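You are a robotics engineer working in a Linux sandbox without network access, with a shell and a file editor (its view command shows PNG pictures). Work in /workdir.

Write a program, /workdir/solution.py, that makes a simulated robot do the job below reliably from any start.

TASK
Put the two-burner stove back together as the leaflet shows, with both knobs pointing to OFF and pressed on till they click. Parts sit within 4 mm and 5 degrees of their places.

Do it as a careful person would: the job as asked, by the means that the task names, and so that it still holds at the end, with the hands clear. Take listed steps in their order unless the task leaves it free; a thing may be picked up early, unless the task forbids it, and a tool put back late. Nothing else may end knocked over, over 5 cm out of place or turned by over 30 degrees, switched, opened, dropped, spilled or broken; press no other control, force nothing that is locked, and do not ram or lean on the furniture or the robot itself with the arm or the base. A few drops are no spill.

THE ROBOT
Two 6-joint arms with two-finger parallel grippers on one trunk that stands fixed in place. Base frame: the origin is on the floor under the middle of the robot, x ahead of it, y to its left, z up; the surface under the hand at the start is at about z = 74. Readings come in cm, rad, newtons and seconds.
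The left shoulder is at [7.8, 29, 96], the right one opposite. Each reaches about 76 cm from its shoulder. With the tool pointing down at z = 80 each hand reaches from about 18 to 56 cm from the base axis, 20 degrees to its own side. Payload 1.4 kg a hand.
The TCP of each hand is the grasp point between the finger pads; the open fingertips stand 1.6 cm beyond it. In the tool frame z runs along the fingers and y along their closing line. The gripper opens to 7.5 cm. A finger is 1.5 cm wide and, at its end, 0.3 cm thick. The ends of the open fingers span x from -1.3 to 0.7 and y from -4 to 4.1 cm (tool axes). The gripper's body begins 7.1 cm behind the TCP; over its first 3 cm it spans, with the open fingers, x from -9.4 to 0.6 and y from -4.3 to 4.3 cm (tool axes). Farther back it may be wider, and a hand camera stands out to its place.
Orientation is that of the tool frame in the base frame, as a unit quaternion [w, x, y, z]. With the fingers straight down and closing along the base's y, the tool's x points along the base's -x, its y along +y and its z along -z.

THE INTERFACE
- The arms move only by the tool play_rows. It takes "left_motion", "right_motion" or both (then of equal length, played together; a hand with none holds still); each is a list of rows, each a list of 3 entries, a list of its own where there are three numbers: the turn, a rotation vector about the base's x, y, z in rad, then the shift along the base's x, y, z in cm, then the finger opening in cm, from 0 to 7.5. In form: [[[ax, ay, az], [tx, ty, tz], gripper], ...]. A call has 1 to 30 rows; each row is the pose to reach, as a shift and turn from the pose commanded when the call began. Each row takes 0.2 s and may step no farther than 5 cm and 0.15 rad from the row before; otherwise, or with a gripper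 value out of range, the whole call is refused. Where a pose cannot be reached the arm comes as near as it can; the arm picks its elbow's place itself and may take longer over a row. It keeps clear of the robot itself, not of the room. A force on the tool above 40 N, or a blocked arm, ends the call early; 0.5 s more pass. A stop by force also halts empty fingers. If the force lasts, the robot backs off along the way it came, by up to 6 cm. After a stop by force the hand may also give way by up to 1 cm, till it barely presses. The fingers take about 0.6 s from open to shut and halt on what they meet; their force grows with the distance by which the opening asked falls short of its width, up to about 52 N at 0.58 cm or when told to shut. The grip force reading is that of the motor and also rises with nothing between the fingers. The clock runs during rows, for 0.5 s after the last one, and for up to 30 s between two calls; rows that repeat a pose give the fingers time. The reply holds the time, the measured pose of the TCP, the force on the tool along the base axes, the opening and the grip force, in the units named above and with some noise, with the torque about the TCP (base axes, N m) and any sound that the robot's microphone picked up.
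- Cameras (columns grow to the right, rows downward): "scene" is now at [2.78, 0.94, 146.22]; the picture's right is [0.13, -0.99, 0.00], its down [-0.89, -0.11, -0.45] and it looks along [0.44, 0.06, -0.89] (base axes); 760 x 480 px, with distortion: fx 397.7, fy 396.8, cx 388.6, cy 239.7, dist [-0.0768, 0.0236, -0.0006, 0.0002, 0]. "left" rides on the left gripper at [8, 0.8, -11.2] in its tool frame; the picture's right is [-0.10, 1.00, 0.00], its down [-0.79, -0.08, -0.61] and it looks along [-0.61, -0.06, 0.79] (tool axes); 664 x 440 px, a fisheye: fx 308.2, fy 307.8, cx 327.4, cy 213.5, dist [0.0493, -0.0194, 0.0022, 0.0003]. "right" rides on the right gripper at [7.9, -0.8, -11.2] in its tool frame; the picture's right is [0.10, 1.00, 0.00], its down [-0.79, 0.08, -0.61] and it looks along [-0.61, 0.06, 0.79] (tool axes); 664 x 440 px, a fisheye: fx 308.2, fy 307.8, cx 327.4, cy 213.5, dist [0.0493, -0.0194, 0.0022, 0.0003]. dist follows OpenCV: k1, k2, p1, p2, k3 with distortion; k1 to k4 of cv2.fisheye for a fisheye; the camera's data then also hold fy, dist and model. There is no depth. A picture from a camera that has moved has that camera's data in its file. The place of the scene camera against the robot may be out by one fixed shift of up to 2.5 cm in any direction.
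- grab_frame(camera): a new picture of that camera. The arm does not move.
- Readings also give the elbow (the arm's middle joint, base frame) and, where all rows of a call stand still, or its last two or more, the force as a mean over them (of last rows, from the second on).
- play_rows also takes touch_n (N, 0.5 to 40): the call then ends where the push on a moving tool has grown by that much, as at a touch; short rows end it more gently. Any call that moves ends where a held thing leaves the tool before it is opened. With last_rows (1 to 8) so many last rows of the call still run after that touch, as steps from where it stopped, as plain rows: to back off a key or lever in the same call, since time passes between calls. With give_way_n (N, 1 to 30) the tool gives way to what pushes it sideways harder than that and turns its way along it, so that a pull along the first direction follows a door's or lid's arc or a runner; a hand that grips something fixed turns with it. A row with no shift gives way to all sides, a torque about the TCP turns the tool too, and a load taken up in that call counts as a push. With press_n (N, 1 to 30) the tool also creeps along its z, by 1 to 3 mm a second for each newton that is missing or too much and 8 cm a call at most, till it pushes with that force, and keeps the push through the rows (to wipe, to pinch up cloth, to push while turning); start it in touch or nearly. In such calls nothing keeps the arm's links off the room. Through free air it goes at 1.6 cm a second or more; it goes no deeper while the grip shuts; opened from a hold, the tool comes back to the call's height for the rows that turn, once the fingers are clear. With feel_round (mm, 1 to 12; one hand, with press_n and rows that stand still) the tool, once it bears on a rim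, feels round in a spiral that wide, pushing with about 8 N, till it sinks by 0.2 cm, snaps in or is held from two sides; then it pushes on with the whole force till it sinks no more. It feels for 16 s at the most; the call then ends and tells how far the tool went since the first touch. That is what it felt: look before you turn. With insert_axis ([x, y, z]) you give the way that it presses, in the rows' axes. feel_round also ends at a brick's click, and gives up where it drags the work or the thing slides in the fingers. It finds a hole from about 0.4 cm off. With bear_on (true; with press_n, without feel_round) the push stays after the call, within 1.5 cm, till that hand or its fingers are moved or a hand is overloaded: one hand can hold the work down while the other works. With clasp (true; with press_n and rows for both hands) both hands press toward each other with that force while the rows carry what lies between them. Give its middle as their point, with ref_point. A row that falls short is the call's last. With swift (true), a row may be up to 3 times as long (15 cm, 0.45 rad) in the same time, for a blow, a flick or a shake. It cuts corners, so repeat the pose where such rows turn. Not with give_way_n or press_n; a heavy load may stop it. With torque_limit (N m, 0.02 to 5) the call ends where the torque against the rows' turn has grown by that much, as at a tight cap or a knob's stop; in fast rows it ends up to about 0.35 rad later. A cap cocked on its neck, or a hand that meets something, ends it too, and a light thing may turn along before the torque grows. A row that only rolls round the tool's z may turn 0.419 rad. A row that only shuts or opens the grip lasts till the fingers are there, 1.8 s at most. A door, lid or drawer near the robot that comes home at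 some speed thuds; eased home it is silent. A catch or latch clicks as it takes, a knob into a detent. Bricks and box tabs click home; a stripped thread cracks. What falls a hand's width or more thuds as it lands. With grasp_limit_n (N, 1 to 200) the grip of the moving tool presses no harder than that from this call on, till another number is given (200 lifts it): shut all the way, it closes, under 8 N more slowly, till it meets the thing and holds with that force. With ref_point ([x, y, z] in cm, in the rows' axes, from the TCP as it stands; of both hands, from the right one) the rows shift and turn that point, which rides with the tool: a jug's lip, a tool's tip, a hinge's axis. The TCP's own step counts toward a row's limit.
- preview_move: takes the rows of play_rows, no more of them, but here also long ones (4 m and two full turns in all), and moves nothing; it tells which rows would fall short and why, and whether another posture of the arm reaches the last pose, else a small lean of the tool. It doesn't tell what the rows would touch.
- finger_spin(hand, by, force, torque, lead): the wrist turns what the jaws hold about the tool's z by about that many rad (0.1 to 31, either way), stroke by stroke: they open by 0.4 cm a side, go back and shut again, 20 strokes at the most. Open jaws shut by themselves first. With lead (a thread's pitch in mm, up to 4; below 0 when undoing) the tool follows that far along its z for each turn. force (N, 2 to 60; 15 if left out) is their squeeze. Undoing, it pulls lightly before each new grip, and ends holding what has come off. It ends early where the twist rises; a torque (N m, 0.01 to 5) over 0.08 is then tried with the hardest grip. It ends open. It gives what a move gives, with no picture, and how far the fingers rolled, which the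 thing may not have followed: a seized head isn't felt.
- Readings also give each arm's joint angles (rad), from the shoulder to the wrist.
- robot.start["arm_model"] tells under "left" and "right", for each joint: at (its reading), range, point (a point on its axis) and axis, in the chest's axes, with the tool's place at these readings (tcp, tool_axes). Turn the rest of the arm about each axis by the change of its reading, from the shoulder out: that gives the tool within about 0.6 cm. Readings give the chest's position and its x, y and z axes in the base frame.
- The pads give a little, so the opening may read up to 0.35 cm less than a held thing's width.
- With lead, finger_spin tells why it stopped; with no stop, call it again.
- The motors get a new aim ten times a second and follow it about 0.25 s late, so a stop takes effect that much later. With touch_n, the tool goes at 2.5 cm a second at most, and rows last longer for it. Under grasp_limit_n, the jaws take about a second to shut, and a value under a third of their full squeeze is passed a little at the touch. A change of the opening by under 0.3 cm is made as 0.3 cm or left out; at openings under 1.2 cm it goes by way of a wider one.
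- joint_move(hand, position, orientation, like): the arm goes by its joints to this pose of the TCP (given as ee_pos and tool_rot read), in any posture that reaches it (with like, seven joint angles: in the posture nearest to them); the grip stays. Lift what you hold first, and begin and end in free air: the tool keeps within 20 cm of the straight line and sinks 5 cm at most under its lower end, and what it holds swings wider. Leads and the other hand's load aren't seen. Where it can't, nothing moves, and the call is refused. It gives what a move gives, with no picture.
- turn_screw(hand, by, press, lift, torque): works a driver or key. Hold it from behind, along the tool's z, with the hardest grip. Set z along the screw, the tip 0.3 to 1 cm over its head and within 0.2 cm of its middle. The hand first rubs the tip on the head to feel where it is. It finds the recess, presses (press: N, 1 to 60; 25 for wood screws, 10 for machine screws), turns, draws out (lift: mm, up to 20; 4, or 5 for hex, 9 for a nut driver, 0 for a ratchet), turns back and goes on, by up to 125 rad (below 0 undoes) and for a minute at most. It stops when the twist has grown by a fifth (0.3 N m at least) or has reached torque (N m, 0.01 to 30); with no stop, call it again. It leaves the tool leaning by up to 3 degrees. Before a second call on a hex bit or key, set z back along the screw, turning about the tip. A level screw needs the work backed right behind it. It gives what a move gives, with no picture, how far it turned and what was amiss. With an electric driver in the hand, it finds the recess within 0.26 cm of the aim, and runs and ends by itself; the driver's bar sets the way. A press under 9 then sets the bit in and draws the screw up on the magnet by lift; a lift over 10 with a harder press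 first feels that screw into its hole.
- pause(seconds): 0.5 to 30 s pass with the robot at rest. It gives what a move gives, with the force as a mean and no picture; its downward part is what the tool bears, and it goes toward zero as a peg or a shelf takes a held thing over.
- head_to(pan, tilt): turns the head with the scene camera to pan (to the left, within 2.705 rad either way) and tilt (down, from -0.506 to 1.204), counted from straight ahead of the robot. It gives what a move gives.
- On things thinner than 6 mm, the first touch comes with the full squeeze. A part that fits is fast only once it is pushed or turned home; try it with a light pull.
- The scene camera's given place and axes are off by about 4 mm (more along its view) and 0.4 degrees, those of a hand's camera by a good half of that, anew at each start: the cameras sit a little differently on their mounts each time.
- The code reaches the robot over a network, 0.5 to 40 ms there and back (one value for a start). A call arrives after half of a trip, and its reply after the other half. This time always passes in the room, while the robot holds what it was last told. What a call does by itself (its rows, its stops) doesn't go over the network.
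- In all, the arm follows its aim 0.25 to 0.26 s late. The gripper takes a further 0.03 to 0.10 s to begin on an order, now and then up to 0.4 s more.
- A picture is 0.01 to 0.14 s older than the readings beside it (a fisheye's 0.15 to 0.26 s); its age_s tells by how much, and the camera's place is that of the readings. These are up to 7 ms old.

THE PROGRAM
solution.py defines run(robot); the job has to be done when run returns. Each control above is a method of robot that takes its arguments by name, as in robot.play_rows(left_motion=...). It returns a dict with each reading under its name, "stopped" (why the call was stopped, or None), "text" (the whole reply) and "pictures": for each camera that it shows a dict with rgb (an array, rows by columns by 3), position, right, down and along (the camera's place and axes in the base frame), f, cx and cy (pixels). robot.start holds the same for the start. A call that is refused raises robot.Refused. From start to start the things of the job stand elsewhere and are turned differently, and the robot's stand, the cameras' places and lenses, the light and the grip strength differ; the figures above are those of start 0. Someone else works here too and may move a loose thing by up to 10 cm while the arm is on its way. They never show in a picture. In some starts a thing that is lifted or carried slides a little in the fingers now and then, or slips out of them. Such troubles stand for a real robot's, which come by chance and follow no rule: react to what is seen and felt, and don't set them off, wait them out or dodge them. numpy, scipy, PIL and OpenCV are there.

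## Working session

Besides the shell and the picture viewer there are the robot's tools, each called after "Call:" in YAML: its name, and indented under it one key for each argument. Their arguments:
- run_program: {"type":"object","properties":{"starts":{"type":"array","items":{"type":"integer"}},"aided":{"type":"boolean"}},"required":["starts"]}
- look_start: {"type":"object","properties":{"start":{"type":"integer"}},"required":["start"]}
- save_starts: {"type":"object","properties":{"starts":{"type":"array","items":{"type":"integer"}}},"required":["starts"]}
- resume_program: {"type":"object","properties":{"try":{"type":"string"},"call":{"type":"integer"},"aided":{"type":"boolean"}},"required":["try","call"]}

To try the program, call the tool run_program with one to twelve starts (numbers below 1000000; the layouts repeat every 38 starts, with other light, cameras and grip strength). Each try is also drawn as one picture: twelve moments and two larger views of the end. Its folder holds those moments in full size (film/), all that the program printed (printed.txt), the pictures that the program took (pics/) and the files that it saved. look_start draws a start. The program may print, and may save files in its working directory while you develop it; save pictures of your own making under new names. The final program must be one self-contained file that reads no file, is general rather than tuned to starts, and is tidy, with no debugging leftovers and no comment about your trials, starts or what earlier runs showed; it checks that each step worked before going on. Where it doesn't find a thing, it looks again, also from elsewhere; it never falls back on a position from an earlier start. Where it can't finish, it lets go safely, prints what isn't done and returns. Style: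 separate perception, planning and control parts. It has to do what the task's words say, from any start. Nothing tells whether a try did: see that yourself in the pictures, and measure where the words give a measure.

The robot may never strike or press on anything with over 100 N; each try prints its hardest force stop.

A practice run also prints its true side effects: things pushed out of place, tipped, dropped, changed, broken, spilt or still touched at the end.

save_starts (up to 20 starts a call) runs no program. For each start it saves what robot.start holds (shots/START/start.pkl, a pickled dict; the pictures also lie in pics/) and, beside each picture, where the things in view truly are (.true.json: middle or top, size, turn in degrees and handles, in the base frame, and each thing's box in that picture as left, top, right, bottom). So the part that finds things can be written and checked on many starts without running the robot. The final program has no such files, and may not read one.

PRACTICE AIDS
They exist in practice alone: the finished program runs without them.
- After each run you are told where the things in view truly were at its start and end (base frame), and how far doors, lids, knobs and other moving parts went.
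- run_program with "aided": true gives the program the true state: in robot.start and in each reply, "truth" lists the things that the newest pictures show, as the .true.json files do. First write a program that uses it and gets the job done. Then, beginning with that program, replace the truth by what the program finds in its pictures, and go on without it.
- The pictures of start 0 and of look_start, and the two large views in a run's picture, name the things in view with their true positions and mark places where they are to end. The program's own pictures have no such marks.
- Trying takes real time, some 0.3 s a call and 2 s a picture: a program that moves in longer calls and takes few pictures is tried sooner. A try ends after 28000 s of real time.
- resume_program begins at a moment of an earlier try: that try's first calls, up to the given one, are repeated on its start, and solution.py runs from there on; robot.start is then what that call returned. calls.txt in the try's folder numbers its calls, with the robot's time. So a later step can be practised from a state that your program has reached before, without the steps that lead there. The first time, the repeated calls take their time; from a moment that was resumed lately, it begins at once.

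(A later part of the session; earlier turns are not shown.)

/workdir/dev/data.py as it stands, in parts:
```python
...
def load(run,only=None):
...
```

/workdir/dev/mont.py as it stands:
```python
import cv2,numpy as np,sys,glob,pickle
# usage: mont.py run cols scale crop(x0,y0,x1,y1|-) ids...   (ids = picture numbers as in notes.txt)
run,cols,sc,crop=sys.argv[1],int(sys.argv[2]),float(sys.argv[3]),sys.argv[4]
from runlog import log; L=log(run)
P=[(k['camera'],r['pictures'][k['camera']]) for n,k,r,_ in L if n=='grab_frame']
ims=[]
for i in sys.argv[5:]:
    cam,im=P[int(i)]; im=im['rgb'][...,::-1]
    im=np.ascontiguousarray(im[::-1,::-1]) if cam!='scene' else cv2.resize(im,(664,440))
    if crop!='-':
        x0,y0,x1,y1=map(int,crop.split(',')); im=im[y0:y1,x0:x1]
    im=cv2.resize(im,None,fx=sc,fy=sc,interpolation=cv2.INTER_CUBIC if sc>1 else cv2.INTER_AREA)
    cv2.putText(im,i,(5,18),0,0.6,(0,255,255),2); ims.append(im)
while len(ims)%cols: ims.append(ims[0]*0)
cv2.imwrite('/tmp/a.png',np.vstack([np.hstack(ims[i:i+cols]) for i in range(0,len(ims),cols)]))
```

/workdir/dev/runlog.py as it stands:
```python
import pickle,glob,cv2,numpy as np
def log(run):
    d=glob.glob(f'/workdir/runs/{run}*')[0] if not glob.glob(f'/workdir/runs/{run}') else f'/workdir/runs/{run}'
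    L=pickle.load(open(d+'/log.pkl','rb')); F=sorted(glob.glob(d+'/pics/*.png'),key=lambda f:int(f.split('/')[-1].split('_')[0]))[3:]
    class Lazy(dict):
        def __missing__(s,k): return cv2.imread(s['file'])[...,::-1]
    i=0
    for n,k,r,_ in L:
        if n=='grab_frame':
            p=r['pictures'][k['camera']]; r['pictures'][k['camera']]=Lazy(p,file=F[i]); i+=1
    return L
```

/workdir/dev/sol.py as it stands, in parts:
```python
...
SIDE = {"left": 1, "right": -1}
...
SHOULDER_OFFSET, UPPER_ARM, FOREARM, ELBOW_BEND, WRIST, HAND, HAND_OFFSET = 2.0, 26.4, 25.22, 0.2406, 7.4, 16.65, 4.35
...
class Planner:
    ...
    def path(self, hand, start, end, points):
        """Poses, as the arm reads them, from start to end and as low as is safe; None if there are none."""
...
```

View /tmp/a.png

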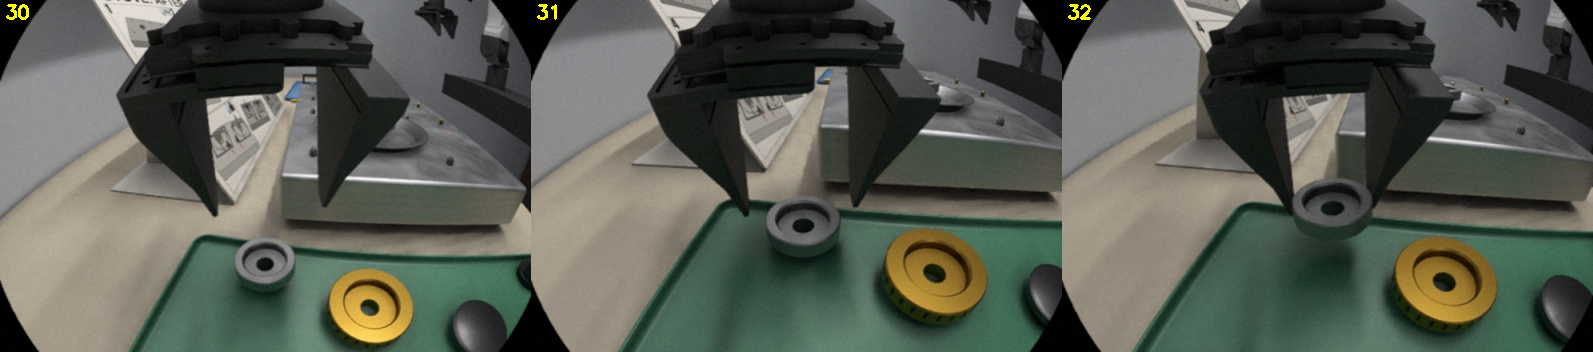

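```bash
cd /workdir/dev; cat > /tmp/t14.py <<'E'
import sys; sys.path.insert(0,'/workdir/dev')
from data import *
import os
A=[]
for run in sorted(glob.glob('/workdir/runs/01[346]*')):
    run=os.path.basename(run)
    for i,(n,k,r,_) in enumerate(log(run)):
        for h in SIDE:
            if h+'_ee_pos' in r and (h+'_motion' in k or n=='pause'):
                b=r[h+'_joint angles'][3]-ELBOW_BEND; A.append((b,norm(r[h+'_contact_force'])))
                if h=='left' and (run=='016_start6' and 124<i<141 or run=='016_start15' and 154<i<159 or run=='016_start4' and i in (324,325,326,568,569,570)): print(run,i+1,n,'bend %.2f'%b,r[h+'_ee_pos'],r[h+'_contact_force'],(r['stopped'] or '')[:16])
A=np.array(A)
for lo,hi in ((-1,.1),(.1,.15),(.15,.2),(.2,.25),(.25,.3),(.3,.4),(.4,.5),(.5,.7),(.7,1),(1,3)):
    f=A[(A[:,0]>lo)&(A[:,0]<=hi),1]; print(lo,hi,len(f),np.percentile(f,[50,90,100]) if len(f) else '')
E
python /tmp/t14.py; python - <<'E'
import pickle
L=pickle.load(open('/workdir/runs/016_start6/log.pkl','rb')); print(L[135][2]['stopped'])
L=pickle.load(open('/workdir/runs/016_start4/log.pkl','rb')); print(L[101][2]['text'].split('\n')[0:1], [l for l in L[101][2]['text'].split('\n') if 'reach' in l])
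E
```

```text
016_start15 157 play_rows bend 0.13 [65.91, 23.85, 78.87] [-4.7, 0.9, 1.8] stopped in row 6
016_start15 158 play_rows bend 0.13 [65.8, 23.89, 78.7] [-0.4, -0.3, -0.5] 
016_start15 159 play_rows bend 0.37 [64.32, 23.94, 79.99] [7.9, -0.8, -0.4] 
016_start4 326 play_rows bend 0.10 [46.97, -13.06, 86.15] [-0.9, 0.2, -0.1] 
016_start4 327 play_rows bend 0.18 [46.52, -12.58, 88.56] [4.0, -4.3, 1.3] 
016_start4 569 play_rows bend 1.13 [33.57, 3.14, 83.06] [3.6, -1.8, 21.9] 
016_start4 570 play_rows bend 1.13 [33.55, 2.99, 83.19] [-2.3, 3.9, 2.4] stopped in row 1
016_start4 571 play_rows bend 1.13 [33.66, 2.63, 83.2] [2.9, -3.3, 4.1] 
016_start6 127 play_rows bend 0.38 [62.08, 20.91, 79.65] [1.0, 0.3, 0.7] 
016_start6 128 pause bend 0.38 [62.08, 20.9, 79.65] [-1.3, 0.5, -0.6] 
016_start6 130 play_rows bend 0.37 [61.94, 20.81, 79.66] [7.9, -1.3, -0.8] 
016_start6 131 play_rows bend 0.38 [62.33, 20.77, 77.91] [-7.8, 0.8, 1.4] 
016_start6 132 play_rows bend 0.36 [62.45, 20.81, 77.94] [6.2, -1.5, 2.8] 
016_start6 133 play_rows bend 0.30 [62.05, 20.76, 80.54] [-26.1, 3.5, -3.4] 
016_start6 134 pause bend 0.30 [61.66, 20.81, 80.02] [8.0, -0.4, -1.0] stopped (left ha
016_start6 136 play_rows bend 0.29 [60.91, 20.99, 81.31] [-7.5, 1.0, 0.0] stopped in row 3
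016_start6 137 play_rows bend 0.30 [59.92, 21.1, 80.05] [5.2, -0.3, -2.4] stopped in row 2
016_start6 138 play_rows bend 0.38 [60.12, 21.07, 78.04] [9.4, -1.1, -1.9] 
016_start6 139 play_rows bend 0.38 [60.39, 21.03, 78.42] [-3.5, 0.1, -0.9] 
016_start6 140 play_rows bend 0.36 [60.12, 21.69, 80.04] [-0.9, -0.6, -1.4] 
016_start6 141 play_rows bend 0.30 [59.48, 21.73, 79.85] [3.4, -1.0, -1.4] stopped in row 3
-1 0.1 6 [2.26 3.53 4.3 ]
0.1 0.15 6 [2.38 4.89 5.11]
0.15 0.2 14 [4.86 6.67 6.87]
0.2 0.25 13 [6.28 7.7  8.66]
0.25 0.3 45 [ 4.18  7.87 28.63]
0.3 0.4 109 [ 6.26  8.14 10.72]
0.4 0.5 176 [ 5.2   8.3  10.51]
0.5 0.7 505 [ 3.64  7.37 12.77]
0.7 1 896 [ 2.79  6.2  22.27]
1 3 3822 [ 1.69  3.89 23.34]
stopped in row 3 (left hand): the force on the tool passed its limit at 40 N (the readings are from after the stop); the commanded pose is now the measured one
['time_s: 222.3'] ["right hand out of reach, approached as far as the arm can: row 16 (row 16: the arm can't take that pose from this posture; short by 2.8 cm and 0.035 rad)"]
```

```bash
cd /workdir/dev; python - <<'E'
from data import *
for run,R in (('016_start6',(131,132,133,135,136,140)),('016_start15',(155,156,157)),('016_start4',(324,325))):
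    L=log(run)
    for i in R:
        r=L[i][2]
        if 'left_ee_pos' in r: print(run,i+1,r['left_joint angles'],r['left_contact_force'],r['left_ft_torque'])
E
grep -a "calibrate left" ../runs/016_start{6,15,4}/notes.txt | grep -a "^[^ ]*\[[0-9],1\]\|,1\]"; grep -a "^\[3[2-9][0-9],\|^\[4[01][0-9]," ../runs/016_start4/notes.txt | grep -a "  stove" | cut -c1-100;  python mont.py 016_start4 3 .8 - 24 25 31 84 85 93
```

```text
016_start6 132 [0.136, 1.278, 0.0, 0.599, 1.009, 1.246, -1.215] [6.2, -1.5, 2.8] [0.09, 0.09, -0.01]
016_start6 133 [0.14, 1.257, 0.0, 0.538, 1.103, 1.246, -1.215] [-26.1, 3.5, -3.4] [0.02, -0.04, 0.02]
016_start6 134 [0.14, 1.262, 0.0, 0.539, 1.112, 1.246, -1.215] [8.0, -0.4, -1.0] [0.03, 0.07, 0.01]
016_start6 136 [0.138, 1.239, 0.0, 0.532, 1.166, 1.25, -1.213] [-7.5, 1.0, 0.0] [0.0, 0.01, 0.01]
016_start6 137 [0.14, 1.258, 0.0, 0.539, 1.187, 1.248, -1.213] [5.2, -0.3, -2.4] [-0.01, 0.03, 0.0]
016_start6 141 [0.129, 1.264, 0.0, 0.536, 1.211, 1.248, -1.22] [3.4, -1.0, -1.4] [0.0, -0.01, 0.0]
016_start15 157 [0.108, 1.384, 0.0, 0.374, 0.909, 1.611, 0.058] [-4.7, 0.9, 1.8] [0.02, -0.01, -0.01]
016_start15 158 [0.108, 1.388, 0.0, 0.374, 0.911, 1.611, 0.058] [-0.4, -0.3, -0.5] [0.02, 0.02, -0.03]
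016_start4 326 [0.812, 1.26, 0.0, 0.34, 1.044, 1.553, -0.091] [-0.9, 0.2, -0.1] [0.03, -0.01, 0.01]
../runs/016_start6/notes.txt:[7,1] calibrate left 0.73 [ 2.44  4.21  4.02 -0.19  3.14  1.33]
../runs/016_start15/notes.txt:[7,1] calibrate left 0.75 [ 1.55  1.76  2.2  -1.24  1.13  0.75]
../runs/016_start4/notes.txt:[7,1] calibrate left 0.74 [-1.52 -4.86  6.85  1.35 -1.18  0.43]
[325,79]   stove [-0.02 -0.04  0.04 -0.04  0.06 -0.02] 0.15 0.16
[357,84]   stove [-0.01 -0.   -0.01 -0.02  0.02 -0.01] 0.14 0.40
[361,85]   stove [-0.03 -0.06  0.06 -0.08  0.04 -0.07] 0.21 0.18
[393,90]   stove [-0.   -0.03  0.   -0.   -0.01  0.01] 0.12 0.40
[400,91]   stove [-0.08 -0.01  0.08 -0.04  0.08 -0.14] 0.30 0.17
[407,92]   stove [-0.1   0.04  0.05 -0.03  0.03 -0.15] 0.33 0.18
[411,93]   stove [-0.12  0.04  0.08 -0.02  0.07 -0.14] 0.32 0.24
```

View /tmp/a.png

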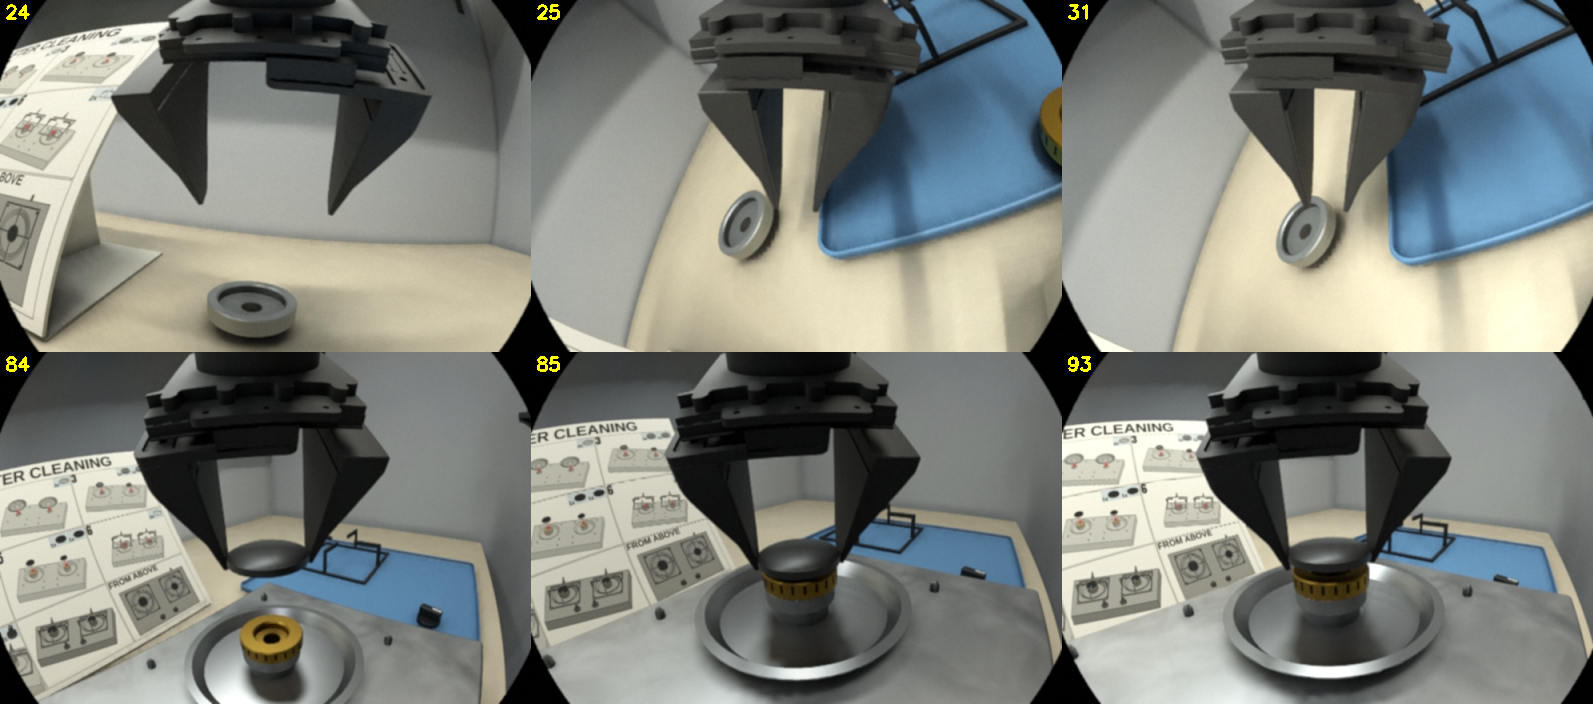

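```bash
cd /workdir/dev && ls && wc -l src/* && cat build.sh s.sh n.sh
```

```text
PG.pkl
PG2.pkl
ba.py
base.py
build.sh
cam.py
cases.py
data.py
exp1.py
exp2.py
exp3.py
fingerba.py
fit.py
kin.py
mont.py
n.sh
partba.py
parts.py
replay.py
runlog.py
s.sh
sol.py
src
src_v1
src_v2
tab.py
tail.py
truthworld.py
   72 src/0_head.py
  299 src/1_shapes.py
  442 src/2_perception.py
  124 src/3_arm.py
  254 src/4_plan.py
  123 src/5_control.py
  358 src/6_task.py
 1672 total
#!/bin/bash
# build.sh [extra dev files] : sources + dev tail (+ extras) -> solution.py and dev/sol.py
cd /workdir/dev; cat src/[0-9]_*.py tail.py > sol.py; cat sol.py "$@" > ../solution.py; python -c "import sys; sys.path.insert(0,'/workdir'); import solution"
#!/bin/bash
# s.sh RUN : setbacks and oddities of each try of a run
for d in /workdir/runs/$1*; do echo "## $(basename $d) $(grep -ac '== ' $d/notes.txt) legs, $(grep -a 'down' $d/notes.txt | grep -ac '  down') downs"; grep -a "SETBACK\|no route\|!!" $d/notes.txt | grep -av "snap\|as much as was asked" | cut -c1-${2:-150} | head -${3:-8}; done
#!/bin/bash
# n.sh run : short notes
grep -av "follow \|  stove\|survey\|candidate\|^\[[0-9]*,0\]" /workdir/runs/$1*/notes.txt | cut -c1-${2:-150}
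```

```bash
cd /workdir/dev && cat src/0_head.py src/1_shapes.py src/3_arm.py
```

```text
"""Reassemble the two-burner stove in the order of its leaflet.

Lengths are in cm and angles in rad. A pose is a 4 x 4 matrix. A part's frame lies in the
middle of its foot; the stove's lies in the middle of its top plate, with x toward OFF.
"""
from contextlib import suppress
from dataclasses import dataclass, field
from functools import cache, partial
from itertools import compress, product

import cv2
import numpy as np
from numpy.linalg import inv, norm
from scipy.optimize import linear_sum_assignment
from scipy.spatial.transform import Rotation

DEG = np.pi / 180
AHEAD, ACROSS, UP = np.eye(3)
SIDE = {"left": 1, "right": -1}


def turn(vector):
    return Rotation.from_rotvec(vector).as_matrix()


def turn_of(matrix):
    return Rotation.from_matrix(matrix[:3, :3]).as_rotvec()


def pose(position=(0, 0, 0), rotation=np.eye(3)):
    result = np.eye(4)
    result[:3, :3], result[:3, 3] = rotation, position
    return result


def upright(position, yaw=0.0):
    return pose(position, turn(UP * yaw))


def carried(frame, points):
    return np.asarray(points, float) @ frame[:3, :3].T + frame[:3, 3]


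def yaw_of(frame):
    return np.arctan2(frame[1, 0] - frame[0, 1], frame[0, 0] + frame[1, 1])


def lean_of(frame):
    return np.arccos(np.clip(frame[2, 2], -1, 1))


def levelled(frame):
    return upright(frame[:3, 3], yaw_of(frame))


def wrapped(angle, period=2 * np.pi):
    return (angle + period / 2) % period - period / 2


def gap(start, end):
    """Turn and shift that lead from one pose to another, in the base's axes."""
    return np.r_[turn_of(end[:3, :3] @ start[:3, :3].T), end[:3, 3] - start[:3, 3]]


def nudged(frame, step):
    return pose(frame[:3, 3] + step[3:], turn(step[:3]) @ frame[:3, :3])


def raised(frame, height):
    return pose(UP * height) @ frame


# ======================================================================================
# The things: their edges as a camera sees them, and their bulk
# ======================================================================================
# An outline has one row for each edge point: place, tangent, outward direction,
# polarity (1 if the outside is brighter, -1 if darker, 0 if either) and weight.
# A colour is red, green and blue as multiples of a drip pan's.

ALLOY, BRASS, ENAMEL, BLACK = (1.3, 1.3, 1.3), (1.5, 1.25, 0.6), (0.6, 0.65, 0.65), (0.4, 0.42, 0.42)


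def circle(height, radius, eye=None, half=0, centre=(0, 0), polarity=0, weight=1.0, step=0.3):
    """A level circle; half = 1 keeps the part that faces the eye, -1 the part behind."""
    angle = np.linspace(0, 2 * np.pi, max(10, int(2 * np.pi * radius / step)), endpoint=False)
    out = np.c_[np.cos(angle), np.sin(angle), 0 * angle]
    points = np.r_[centre, height] + radius * out
    rows = np.c_[points, np.cross(UP, out), out, np.tile((polarity, weight), (len(out), 1))]
    return rows[((eye - points) * out).sum(1) * half > 0] if half else rows


def segment(start, end, out, polarity=0, weight=1.0, step=0.6):
    start, along = np.asarray(start, float), np.subtract(end, start)
    count = max(2, int(norm(along) / step))
    points = start + np.outer((np.arange(count) + 0.5) / count, along)
    return np.c_[points, np.tile(np.r_[along / norm(along), out, polarity, weight], (count, 1))]


def post_outline(centre, radius, height, eye):
    """The foot and both flanks of a small dark post."""
    toward = eye[:2] - centre
    rows = [circle(0, radius, eye, 1, centre, polarity=1)]
    for sign in (1, -1):
        angle = np.arctan2(toward[1], toward[0]) + sign * np.arccos(min(radius / norm(toward), 1))
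        out = np.array([np.cos(angle), np.sin(angle), 0])
        foot = np.r_[centre, 0.05] + radius * out
        rows.append(segment(foot, foot + UP * height, out, 1, step=height / 3.1))
    return np.vstack(rows)


@dataclass
class Box:
    low: np.ndarray
    high: np.ndarray

    def __post_init__(self):
        self.low, self.high = np.sort([self.low, self.high], axis=0).astype(float)

    def hides(self, points, eye, margin):
        ray = eye - points + 1e-9
        a, b = (self.low - margin - points) / ray, (self.high + margin - points) / ray
        enter, leave = np.minimum(a, b).max(1), np.maximum(a, b).min(1)
        return (enter < leave) & (leave > 0) & (enter < 1)

    def distance(self, points):
        return np.maximum(self.low - points, points - self.high).max(-1)

    def outline(self, eye, polarity, step=0.6):
        rows, corners = [], np.array([self.low, self.high])
        for a, i, j in product(range(3), (0, 1), (0, 1)):
            b, c = (a + 1) % 3, (a + 2) % 3
            start, out = self.low.copy(), np.zeros(3)
            start[b], start[c], out[b], out[c] = corners[i, b], corners[j, c], 2 * i - 1, 2 * j - 1
            facing = (eye - start) * out > 0
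            if facing[b] != facing[c]:
                end = np.where(np.arange(3) == a, self.high, start)
                rows.append(segment(start, end, out, polarity, step=step))
        return np.vstack(rows)


@dataclass
class Disc:
    radius: float
    bottom: float
    top: float
    centre: tuple = (0, 0)
    hollow: float = -np.inf     # radius of a round opening

    def hides(self, points, eye, margin):
        ray, start = eye - points + 1e-9, points[:, :2] - self.centre
        a, b = ((z - points[:, 2]) / ray[:, 2] for z in (self.bottom, self.top))
        enter, leave = np.maximum(np.minimum(a, b), 0), np.minimum(np.maximum(a, b), 1)
        nearest = np.clip(-(start * ray[:, :2]).sum(1) / (ray[:, :2] ** 2).sum(1), enter, leave)
        least, *ends = (norm(start + share[:, None] * ray[:, :2], axis=1) for share in (nearest, enter, leave))
        return (enter < leave) & (least < self.radius + margin) & (np.maximum(*ends) > self.hollow - margin)

    def distance(self, points):
        radius = norm(points[..., :2] - self.centre, axis=-1)
        beside = np.maximum(radius - self.radius, self.hollow - radius)
        return np.maximum(beside, np.maximum(self.bottom - points[..., 2], points[..., 2] - self.top))


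def seen_through(rows, eye, height, radius):
    """Those rows that the eye sees through a level round opening."""
    share = (height - rows[:, 2]) / (eye[2] - rows[:, 2])
    return rows[norm(rows[:, :2] + share[:, None] * (eye[:2] - rows[:, :2]), axis=1) < radius - 0.12]


class Stove:
    HALF = np.array([13.45, 23.4])
    HEIGHT = 6.2
    PIN_OFFSET = 7.38
    BORE = {"left": 1.39, "right": 1.10}
    BURNER = {side: np.array([3.23, 12.0 * sign]) for side, sign in SIDE.items()}
    STEM = {side: np.array([-10.26, 5.0 * sign]) for side, sign in SIDE.items()}
    radius = 24

    def __init__(self):
        self.pins = [burner + self.PIN_OFFSET * np.array(corner)
                     for burner in self.BURNER.values() for corner in product((1, -1), repeat=2)]
        self.solids = ([Box(np.r_[-self.HALF, -self.HEIGHT], np.r_[self.HALF, -0.25])]
                       + [Disc(1.9, 0, 1.2, centre) for centre in self.BURNER.values()]
                       + [Disc(0.4, 0, 0.9, centre) for centre in self.pins]
                       + [Disc(0.3, 0, 1.4, centre) for centre in self.STEM.values()])

    def outline(self, eye):
        x, y = self.HALF
        rows = [post_outline(pin, 0.385, 0.55, eye) for pin in self.pins]
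        for side, sign in SIDE.items():
            burner, stem = self.BURNER[side], self.STEM[side]
            rows += [segment((sign * x, -y, -0.2), (sign * x, y, -0.2), sign * AHEAD, weight=0.3),
                     segment((-x, sign * y, -0.2), (x, sign * y, -0.2), sign * ACROSS, weight=0.3),
                     circle(1.1, self.BORE[side], centre=burner, polarity=1),
                     circle(1.1, 1.87, eye, -1, burner),
                     circle(0, 1.91, eye, 1, burner, polarity=1),
                     post_outline(stem, 0.3, 1.1, eye),
                     circle(0, 0.35, centre=stem + (0, 2.737), polarity=1),
                     circle(0, 0.17, centre=stem + (-1.847, 2.275), polarity=1, weight=0.5)]
        return np.vstack(rows)


class Tray:
    HALF, FLOOR, HEIGHT, WALL = np.array([19.5, 16.0]), 0.4, 1.2, 0.5
    radius = 20

    def __init__(self):
        (x, y), top = self.HALF, self.HEIGHT
        self.whole = Box((-x, -y, 0), (x, y, top))
        self.solids = [wall for sign in (1, -1) for wall in (Box((sign * x, -y, 0), (sign * (x - self.WALL), y, top)),
                                                             Box((-x, sign * y, 0), (x, sign * (y - self.WALL), top)))]

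    def outline(self, eye):
        return self.whole.outline(eye, 0)


class Leaflet:
    """A board that leans away from the stove; its frame lies in the middle of its foot."""
    HALF, TOP, STAND = 21.0, np.array([16.7, 0, 24.0]), 2.6
    radius = np.inf

    def __init__(self):
        self.solids = [self]

    def distance(self, points):
        normal = np.cross(self.TOP, ACROSS) / norm(self.TOP)
        return np.maximum(np.abs(points[..., 1]) - self.HALF, points @ normal)

    def outline(self, eye):
        ends = [self.HALF * ACROSS, -self.HALF * ACROSS]
        return np.vstack([segment(*ends, -AHEAD)] + [segment(end, end + 0.7 * self.TOP, end / self.HALF) for end in ends])


class Trunk:
    """The beam that carries the robot's arms, and their feet, in the base frame."""
    radius = np.inf
    solids = [Box((-20, -42.5, 70), (16.8, 42.5, 89.4))] + [Disc(6, 89, 101, (6, 30 * sign)) for sign in SIDE.values()]


class Wall:
    """The wall at the table's right end, as seen from the stove's middle."""
    radius = np.inf
    solids = [Box((-100, -120, -100), (100, -79, 100))]


class Pan:
    period = 0
    radius, height = 7.2, 1.2
    solids = [Disc(radius, 0.1, height, hollow=5.74), Disc(5.74, 0, 0.1, hollow=2.05)]

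    def outline(self, eye):
        floor = np.vstack([circle(0.1, 5.74, step=0.5), circle(0.1, 2.05)])
        return np.vstack([circle(1.2, self.radius, step=0.5), circle(1.19, 6.55, step=0.5),
                          seen_through(floor, eye, 1.2, 6.55)])


@dataclass(eq=False)
class Socket:
    """A burner cup or flame ring: a band with a spigot below it and a recess on top."""
    colour: tuple
    radius: float
    height: float
    band_bottom: float
    recess_radius: float
    recess_floor: float
    period = 0

    def __post_init__(self):
        self.solids = [Disc(self.radius, self.band_bottom, self.height)]

    def outline(self, eye):
        rim = self.height - 0.05
        floor = np.vstack([circle(self.recess_floor, self.recess_radius - 0.15, eye, -1, weight=0.4),
                           circle(self.recess_floor, 0.71, step=0.12)])
        return np.vstack([circle(rim, self.radius, eye, -1, step=0.15),
                          circle(rim, self.radius, eye, 1, weight=0.5),
                          circle(self.band_bottom, self.radius, eye, 1, weight=0.2),
                          circle(rim - 0.03, self.recess_radius, weight=0.5),
                          seen_through(floor, eye, rim, self.recess_radius)])


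@dataclass(eq=False)
class Cap:
    radius: float
    colour, period = ENAMEL, 0
    height, band_bottom = 1.2, 0.45

    def __post_init__(self):
        self.solids = [Disc(self.radius, self.band_bottom, 1.05)]

    def outline(self, eye):
        return np.vstack([circle(1.0, self.radius, eye, -1, step=0.2),
                          circle(self.band_bottom, self.radius, eye, 1, weight=0.6, step=0.2),
                          circle(0.85, self.radius - 0.05, eye, 1, weight=0.3, step=0.2)])


class Support:
    """A square frame with four uprights whose prongs point to its middle."""
    period = np.pi / 2
    radius, height = 8.5, 5.15
    solids = [Box(*(np.array(box) @ turn(UP * quarter * np.pi / 2).T))
              for box, quarter in product([[(7.9, -8.5, 0), (8.5, 8.5, 0.51)],
                                           [(7.73, -0.227, 0.51), (8.48, 0.227, 5.15)],
                                           [(2.63, -0.227, 4.32), (8.48, 0.227, 5.15)]], range(4))]

    def outline(self, eye):
        rows = []
        for box in self.solids:
            edge = box.outline(eye, 1)
            hidden = [other.hides(edge[:, :3], eye, 0.08) for other in self.solids if other is not box]
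            rows.append(edge[~np.any(hidden, axis=0)])
        return np.vstack(rows)


class Knob:
    """A disc with a fin along x, whose white pointer lies on the +x half."""
    colour, period = BLACK, 2 * np.pi
    radius, height = 1.8, 2.3
    fin = Box((-1.6, -0.53, 0.72), (1.6, 0.53, 2.3))
    solids = [Disc(radius, 0, 0.72), fin]

    def outline(self, eye):
        disc = np.vstack([circle(0.72, self.radius, eye, -1, polarity=1, step=0.2),
                          circle(0, self.radius, eye, 1, polarity=1, weight=0.5, step=0.2)])
        fin = self.fin.outline(eye, 0, 0.25)
        fin = fin[fin[:, 2] > 0.8]
        against_disc = self.solids[0].hides(2 * fin[:, :3] - eye, eye, 0)
        fin[:, 10] = np.where(against_disc, 0.3, 1)
        pointer = [segment((0.21, y, 2.3), (1.4, y, 2.3), np.sign(y) * ACROSS, -1, step=0.15)
                   for y in (0.126, -0.126)]
        return np.vstack([disc[~self.fin.hides(disc[:, :3], eye, 0.08)], fin, *pointer,
                          segment((0.21, -0.06, 2.3), (0.21, 0.06, 2.3), -AHEAD, -1)])


@dataclass(eq=False)
class Fingers:
    """The two fingers in the tool's frame; the hand's camera faces their side at x = NEAR."""
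    opening: float
    TIP, NEAR, FAR = 1.65, 0.63, -0.65
    FLARE = 0.72                                            # widening toward -x for each cm from the tip
    THICKNESS = ((TIP, 0.3), (-1.04, 0.77), (-3.8, 1.92))   # (z, thickness)
    solids = ()

    def outline(self, eye):
        rows = []
        for sign in (1, -1):
            inner, out = sign * (self.opening / 2 + 0.03), sign * ACROSS
            tip, bend, root = [(self.NEAR, inner + sign * thickness, z) for z, thickness in self.THICKNESS]
            near, far = (self.NEAR, inner, self.TIP), (self.FAR, inner, self.TIP)
            rows += [segment(root, bend, out, 1, 0.5, 0.25), segment(bend, tip, out, 1, 1, 0.22),
                     segment(tip, near, UP, 1, 2), segment(near, far, -out, 1, 0.5, 0.3),
                     segment(far, far - 3.6 * np.array([self.FLARE, 0, 1]), -out, 1, 0.5, 0.37)]
        return np.vstack(rows)

    def hulls(self):
        """Convex pieces that cover what the hand's own camera sees of the gripper."""
        x, half = self.NEAR, self.opening / 2
        pieces = [[(x, y, z) for y, z in product((4.4, -4.4), (-7, -14))],
                  [(x, half + y, z) for y, z in product((2.4, -3.55), (-6, -8))]]
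        blade = [(x, 0, self.TIP), (x, 0.3, self.TIP), (x, 0.77, -1), (x, 0, -6), (-6.5, 0, -6), (self.FAR, 0, self.TIP)]
        root = [(x, 0.77, -1), (x, 2.45, -5), (x, 2.45, -7), (x, 0, -7), (x, 0, -1)]
        pieces += [(np.array(piece) + half * ACROSS) * (1, sign, 1) for piece in (blade, root) for sign in (1, -1)]
        return [np.array(piece) for piece in pieces]


STOVE, TRAY, LEAFLET, TRUNK, WALL = Stove(), Tray(), Leaflet(), Trunk(), Wall()
PAN, SUPPORT, KNOB = Pan(), Support(), Knob()
CUP = {"left": Socket(ALLOY, 2.9, 2.1, 0.95, 2.38, 1.38), "right": Socket(ALLOY, 2.3, 2.1, 0.95, 1.74, 1.38)}
RING = {"left": Socket(BRASS, 3.0, 1.7, 0.6, 2.09, 0.97), "right": Socket(BRASS, 2.4, 1.7, 0.6, 1.46, 0.97)}
CAP = {"left": Cap(3.1), "right": Cap(2.5)}


# ======================================================================================
# Planning: the arm
# ======================================================================================

SHOULDER_OFFSET, UPPER_ARM, FOREARM, ELBOW_BEND, WRIST, HAND, HAND_OFFSET = 2.0, 26.4, 25.22, 0.2406, 7.4, 16.65, 4.35
JOINT_LOW = np.array([-2.583, -1.536, ELBOW_BEND + 0.08, -1.536, 0.035, -2.059])
JOINT_HIGH = np.array([2.583, 2.059, 3.054, 1.536, 3.107, 2.059])


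def arm_base(hand):
    return np.array([6.0, 30.0 * SIDE[hand], 96.0])


def bearing(hand, point):
    offset = point[:2] - arm_base(hand)[:2]
    return np.arctan2(offset[1], offset[0])


def tool_rotation(yaw, tilt=0.0, roll=0.0):
    """Fingers down, then tilted forward about their closing line, then yawed; roll is about the fingers."""
    return turn(UP * yaw) @ turn(-ACROSS * tilt) @ np.diag([-1.0, 1, -1]) @ turn(UP * roll)


def solve_arm(hand, tool):
    """The joint angles for a tool pose, and each joint's axis and a point on it."""
    x, z = tool[:3, 0], tool[:3, 2]
    wrist = tool[:3, 3] - HAND * z - HAND_OFFSET * x
    swing = bearing(hand, wrist)
    out, normal = np.array([np.cos(swing), np.sin(swing), 0]), np.array([-np.sin(swing), np.cos(swing), 0])
    pitch = np.arctan2(z @ out, z[2]) % (2 * np.pi)
    link = out * np.sin(pitch) + UP * np.cos(pitch)
    shoulder, forearm_end = arm_base(hand) + SHOULDER_OFFSET * out, wrist - WRIST * link
    span = forearm_end - shoulder
    bend = np.arccos(np.clip((span @ span - UPPER_ARM ** 2 - FOREARM ** 2) / (2 * UPPER_ARM * FOREARM), -1, 1))
    lift = np.arctan2(span @ out, span[2]) - np.arctan2(FOREARM * np.sin(bend), UPPER_ARM + FOREARM * np.cos(bend))
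    elbow, hinge = shoulder + UPPER_ARM * (out * np.sin(lift) + UP * np.cos(lift)), np.cross(normal, link)
    angles = np.array([swing, lift, bend + ELBOW_BEND, pitch - lift - bend - ELBOW_BEND,
                       np.pi / 2 + np.arcsin(np.clip(z @ normal, -1, 1)),
                       np.arctan2(x @ np.cross(z, hinge), x @ hinge)])
    return (angles, np.array([UP, normal, normal, normal, -hinge, z]),
            np.array([arm_base(hand), shoulder, elbow, forearm_end, wrist, wrist]))


def joint_margin(hand, tool):
    """How far the joint nearest to its limit is from it; not above 0 where the pose is out of reach."""
    angles = solve_arm(hand, tool)[0]
    return min((angles - JOINT_LOW).min(), (JOINT_HIGH - angles).min())


def within_reach(hand, tool):
    """A pose moved toward or away from the arm's base as little as keeps the joints off their limits."""
    swing = bearing(hand, tool[:3, 3])
    outward = np.array([np.cos(swing), np.sin(swing), 0])
    options = (pose(outward * sign * distance) @ tool for distance in np.arange(0, 15, 0.4) for sign in (-1, 1))
    return next((option for option in options if joint_margin(hand, option) > 0.08), tool)


def weight_torques(axes, points, tool):
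    """Roughly what the arm's own weight puts on each joint, in N m."""
    loads = [(points[2], 1.2, 2), (points[3], 1.0, 3), (points[4], 0.4, 5), (carried(tool, -10 * UP), 0.9, 6)]
    return sum(0.0981 * mass * (axes * np.cross(UP, place - points)).sum(1) * (np.arange(6) < joints)
               for place, mass, joints in loads)


class Calibration:
    """Relates the pose that an arm reads to the pose where its tool truly is, by a Kalman filter.

    The unknowns are six joint offsets, how far each joint gives under load, a turn and a shift of
    the tool on the wrist, the same against the room, and the same near the newest sighting only.
    """
    PRIOR = np.r_[np.array([0.55, 0.2, 0.3, 2.5, 1.7, 2.6]) * DEG, np.array([0.01, 0.01, 0.03, 0.07, 0.14, 0.01]) * DEG,
                  np.repeat([0.15 * DEG, 0.15, 0.5 * DEG, 1.1, 0.2 * DEG, 0.12], 3)]
    USUAL_GIVE = np.array([0, 0.05, 0, 0.5, 0.41, 0]) * DEG
    USUAL_TORQUES = np.array([0, 9.65, 4.97, -0.38, 0, 0])

    def __init__(self, hand):
        self.hand, self.sighted_at = hand, np.eye(4)
        self.errors, self.covariance = np.r_[np.zeros(6), self.USUAL_GIVE, np.zeros(18)], np.diag(self.PRIOR ** 2)

    def influence(self, reading):
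        _, axes, points = solve_arm(self.hand, reading)
        joints = np.c_[axes, np.cross(axes, reading[:3, 3] - points)].T
        return np.c_[joints, joints * (weight_torques(axes, points, reading) - self.USUAL_TORQUES),
                     np.kron(np.eye(2), reading[:3, :3]), np.eye(6), np.eye(6)]

    def lasting(self, reading):
        """For each unknown, the share of it that still holds at this reading."""
        step = gap(self.sighted_at, reading)
        return np.r_[np.ones(24), np.full(6, 0.96 * np.exp(-(norm(step[:3]) / 0.7) ** 2 - (norm(step[3:]) / 22) ** 2))]

    @property
    def base(self):
        """The robot's base frame in the room."""
        return pose(self.errors[21:24])

    def error_at(self, reading):
        return self.influence(reading) @ (self.lasting(reading) * self.errors)

    def covariance_at(self, reading):
        lasting = self.lasting(reading)
        return np.outer(lasting, lasting) * self.covariance + np.diag((1 - lasting ** 2) * self.PRIOR ** 2)

    def true_pose(self, reading):
        return nudged(reading, self.error_at(reading))

    def doubt(self, reading):
        """The covariance of true_pose."""
        influence = self.influence(reading)
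        return influence @ self.covariance_at(reading) @ influence.T

    def reading_for(self, true):
        reading = true
        for _ in range(3):
            reading = nudged(true, -self.error_at(reading))
        return reading

    def learn(self, reading, true, doubt_left):
        """Take in a pose that was fitted to a picture, beginning with true_pose and its doubt."""
        covariance, doubt = self.covariance_at(reading), self.doubt(reading)
        gain = covariance @ self.influence(reading).T @ inv(doubt)
        self.errors = self.lasting(reading) * self.errors + gain @ (gap(reading, true) - self.error_at(reading))
        self.covariance, self.sighted_at = covariance - gain @ (doubt - doubt_left) @ gain.T, reading
```

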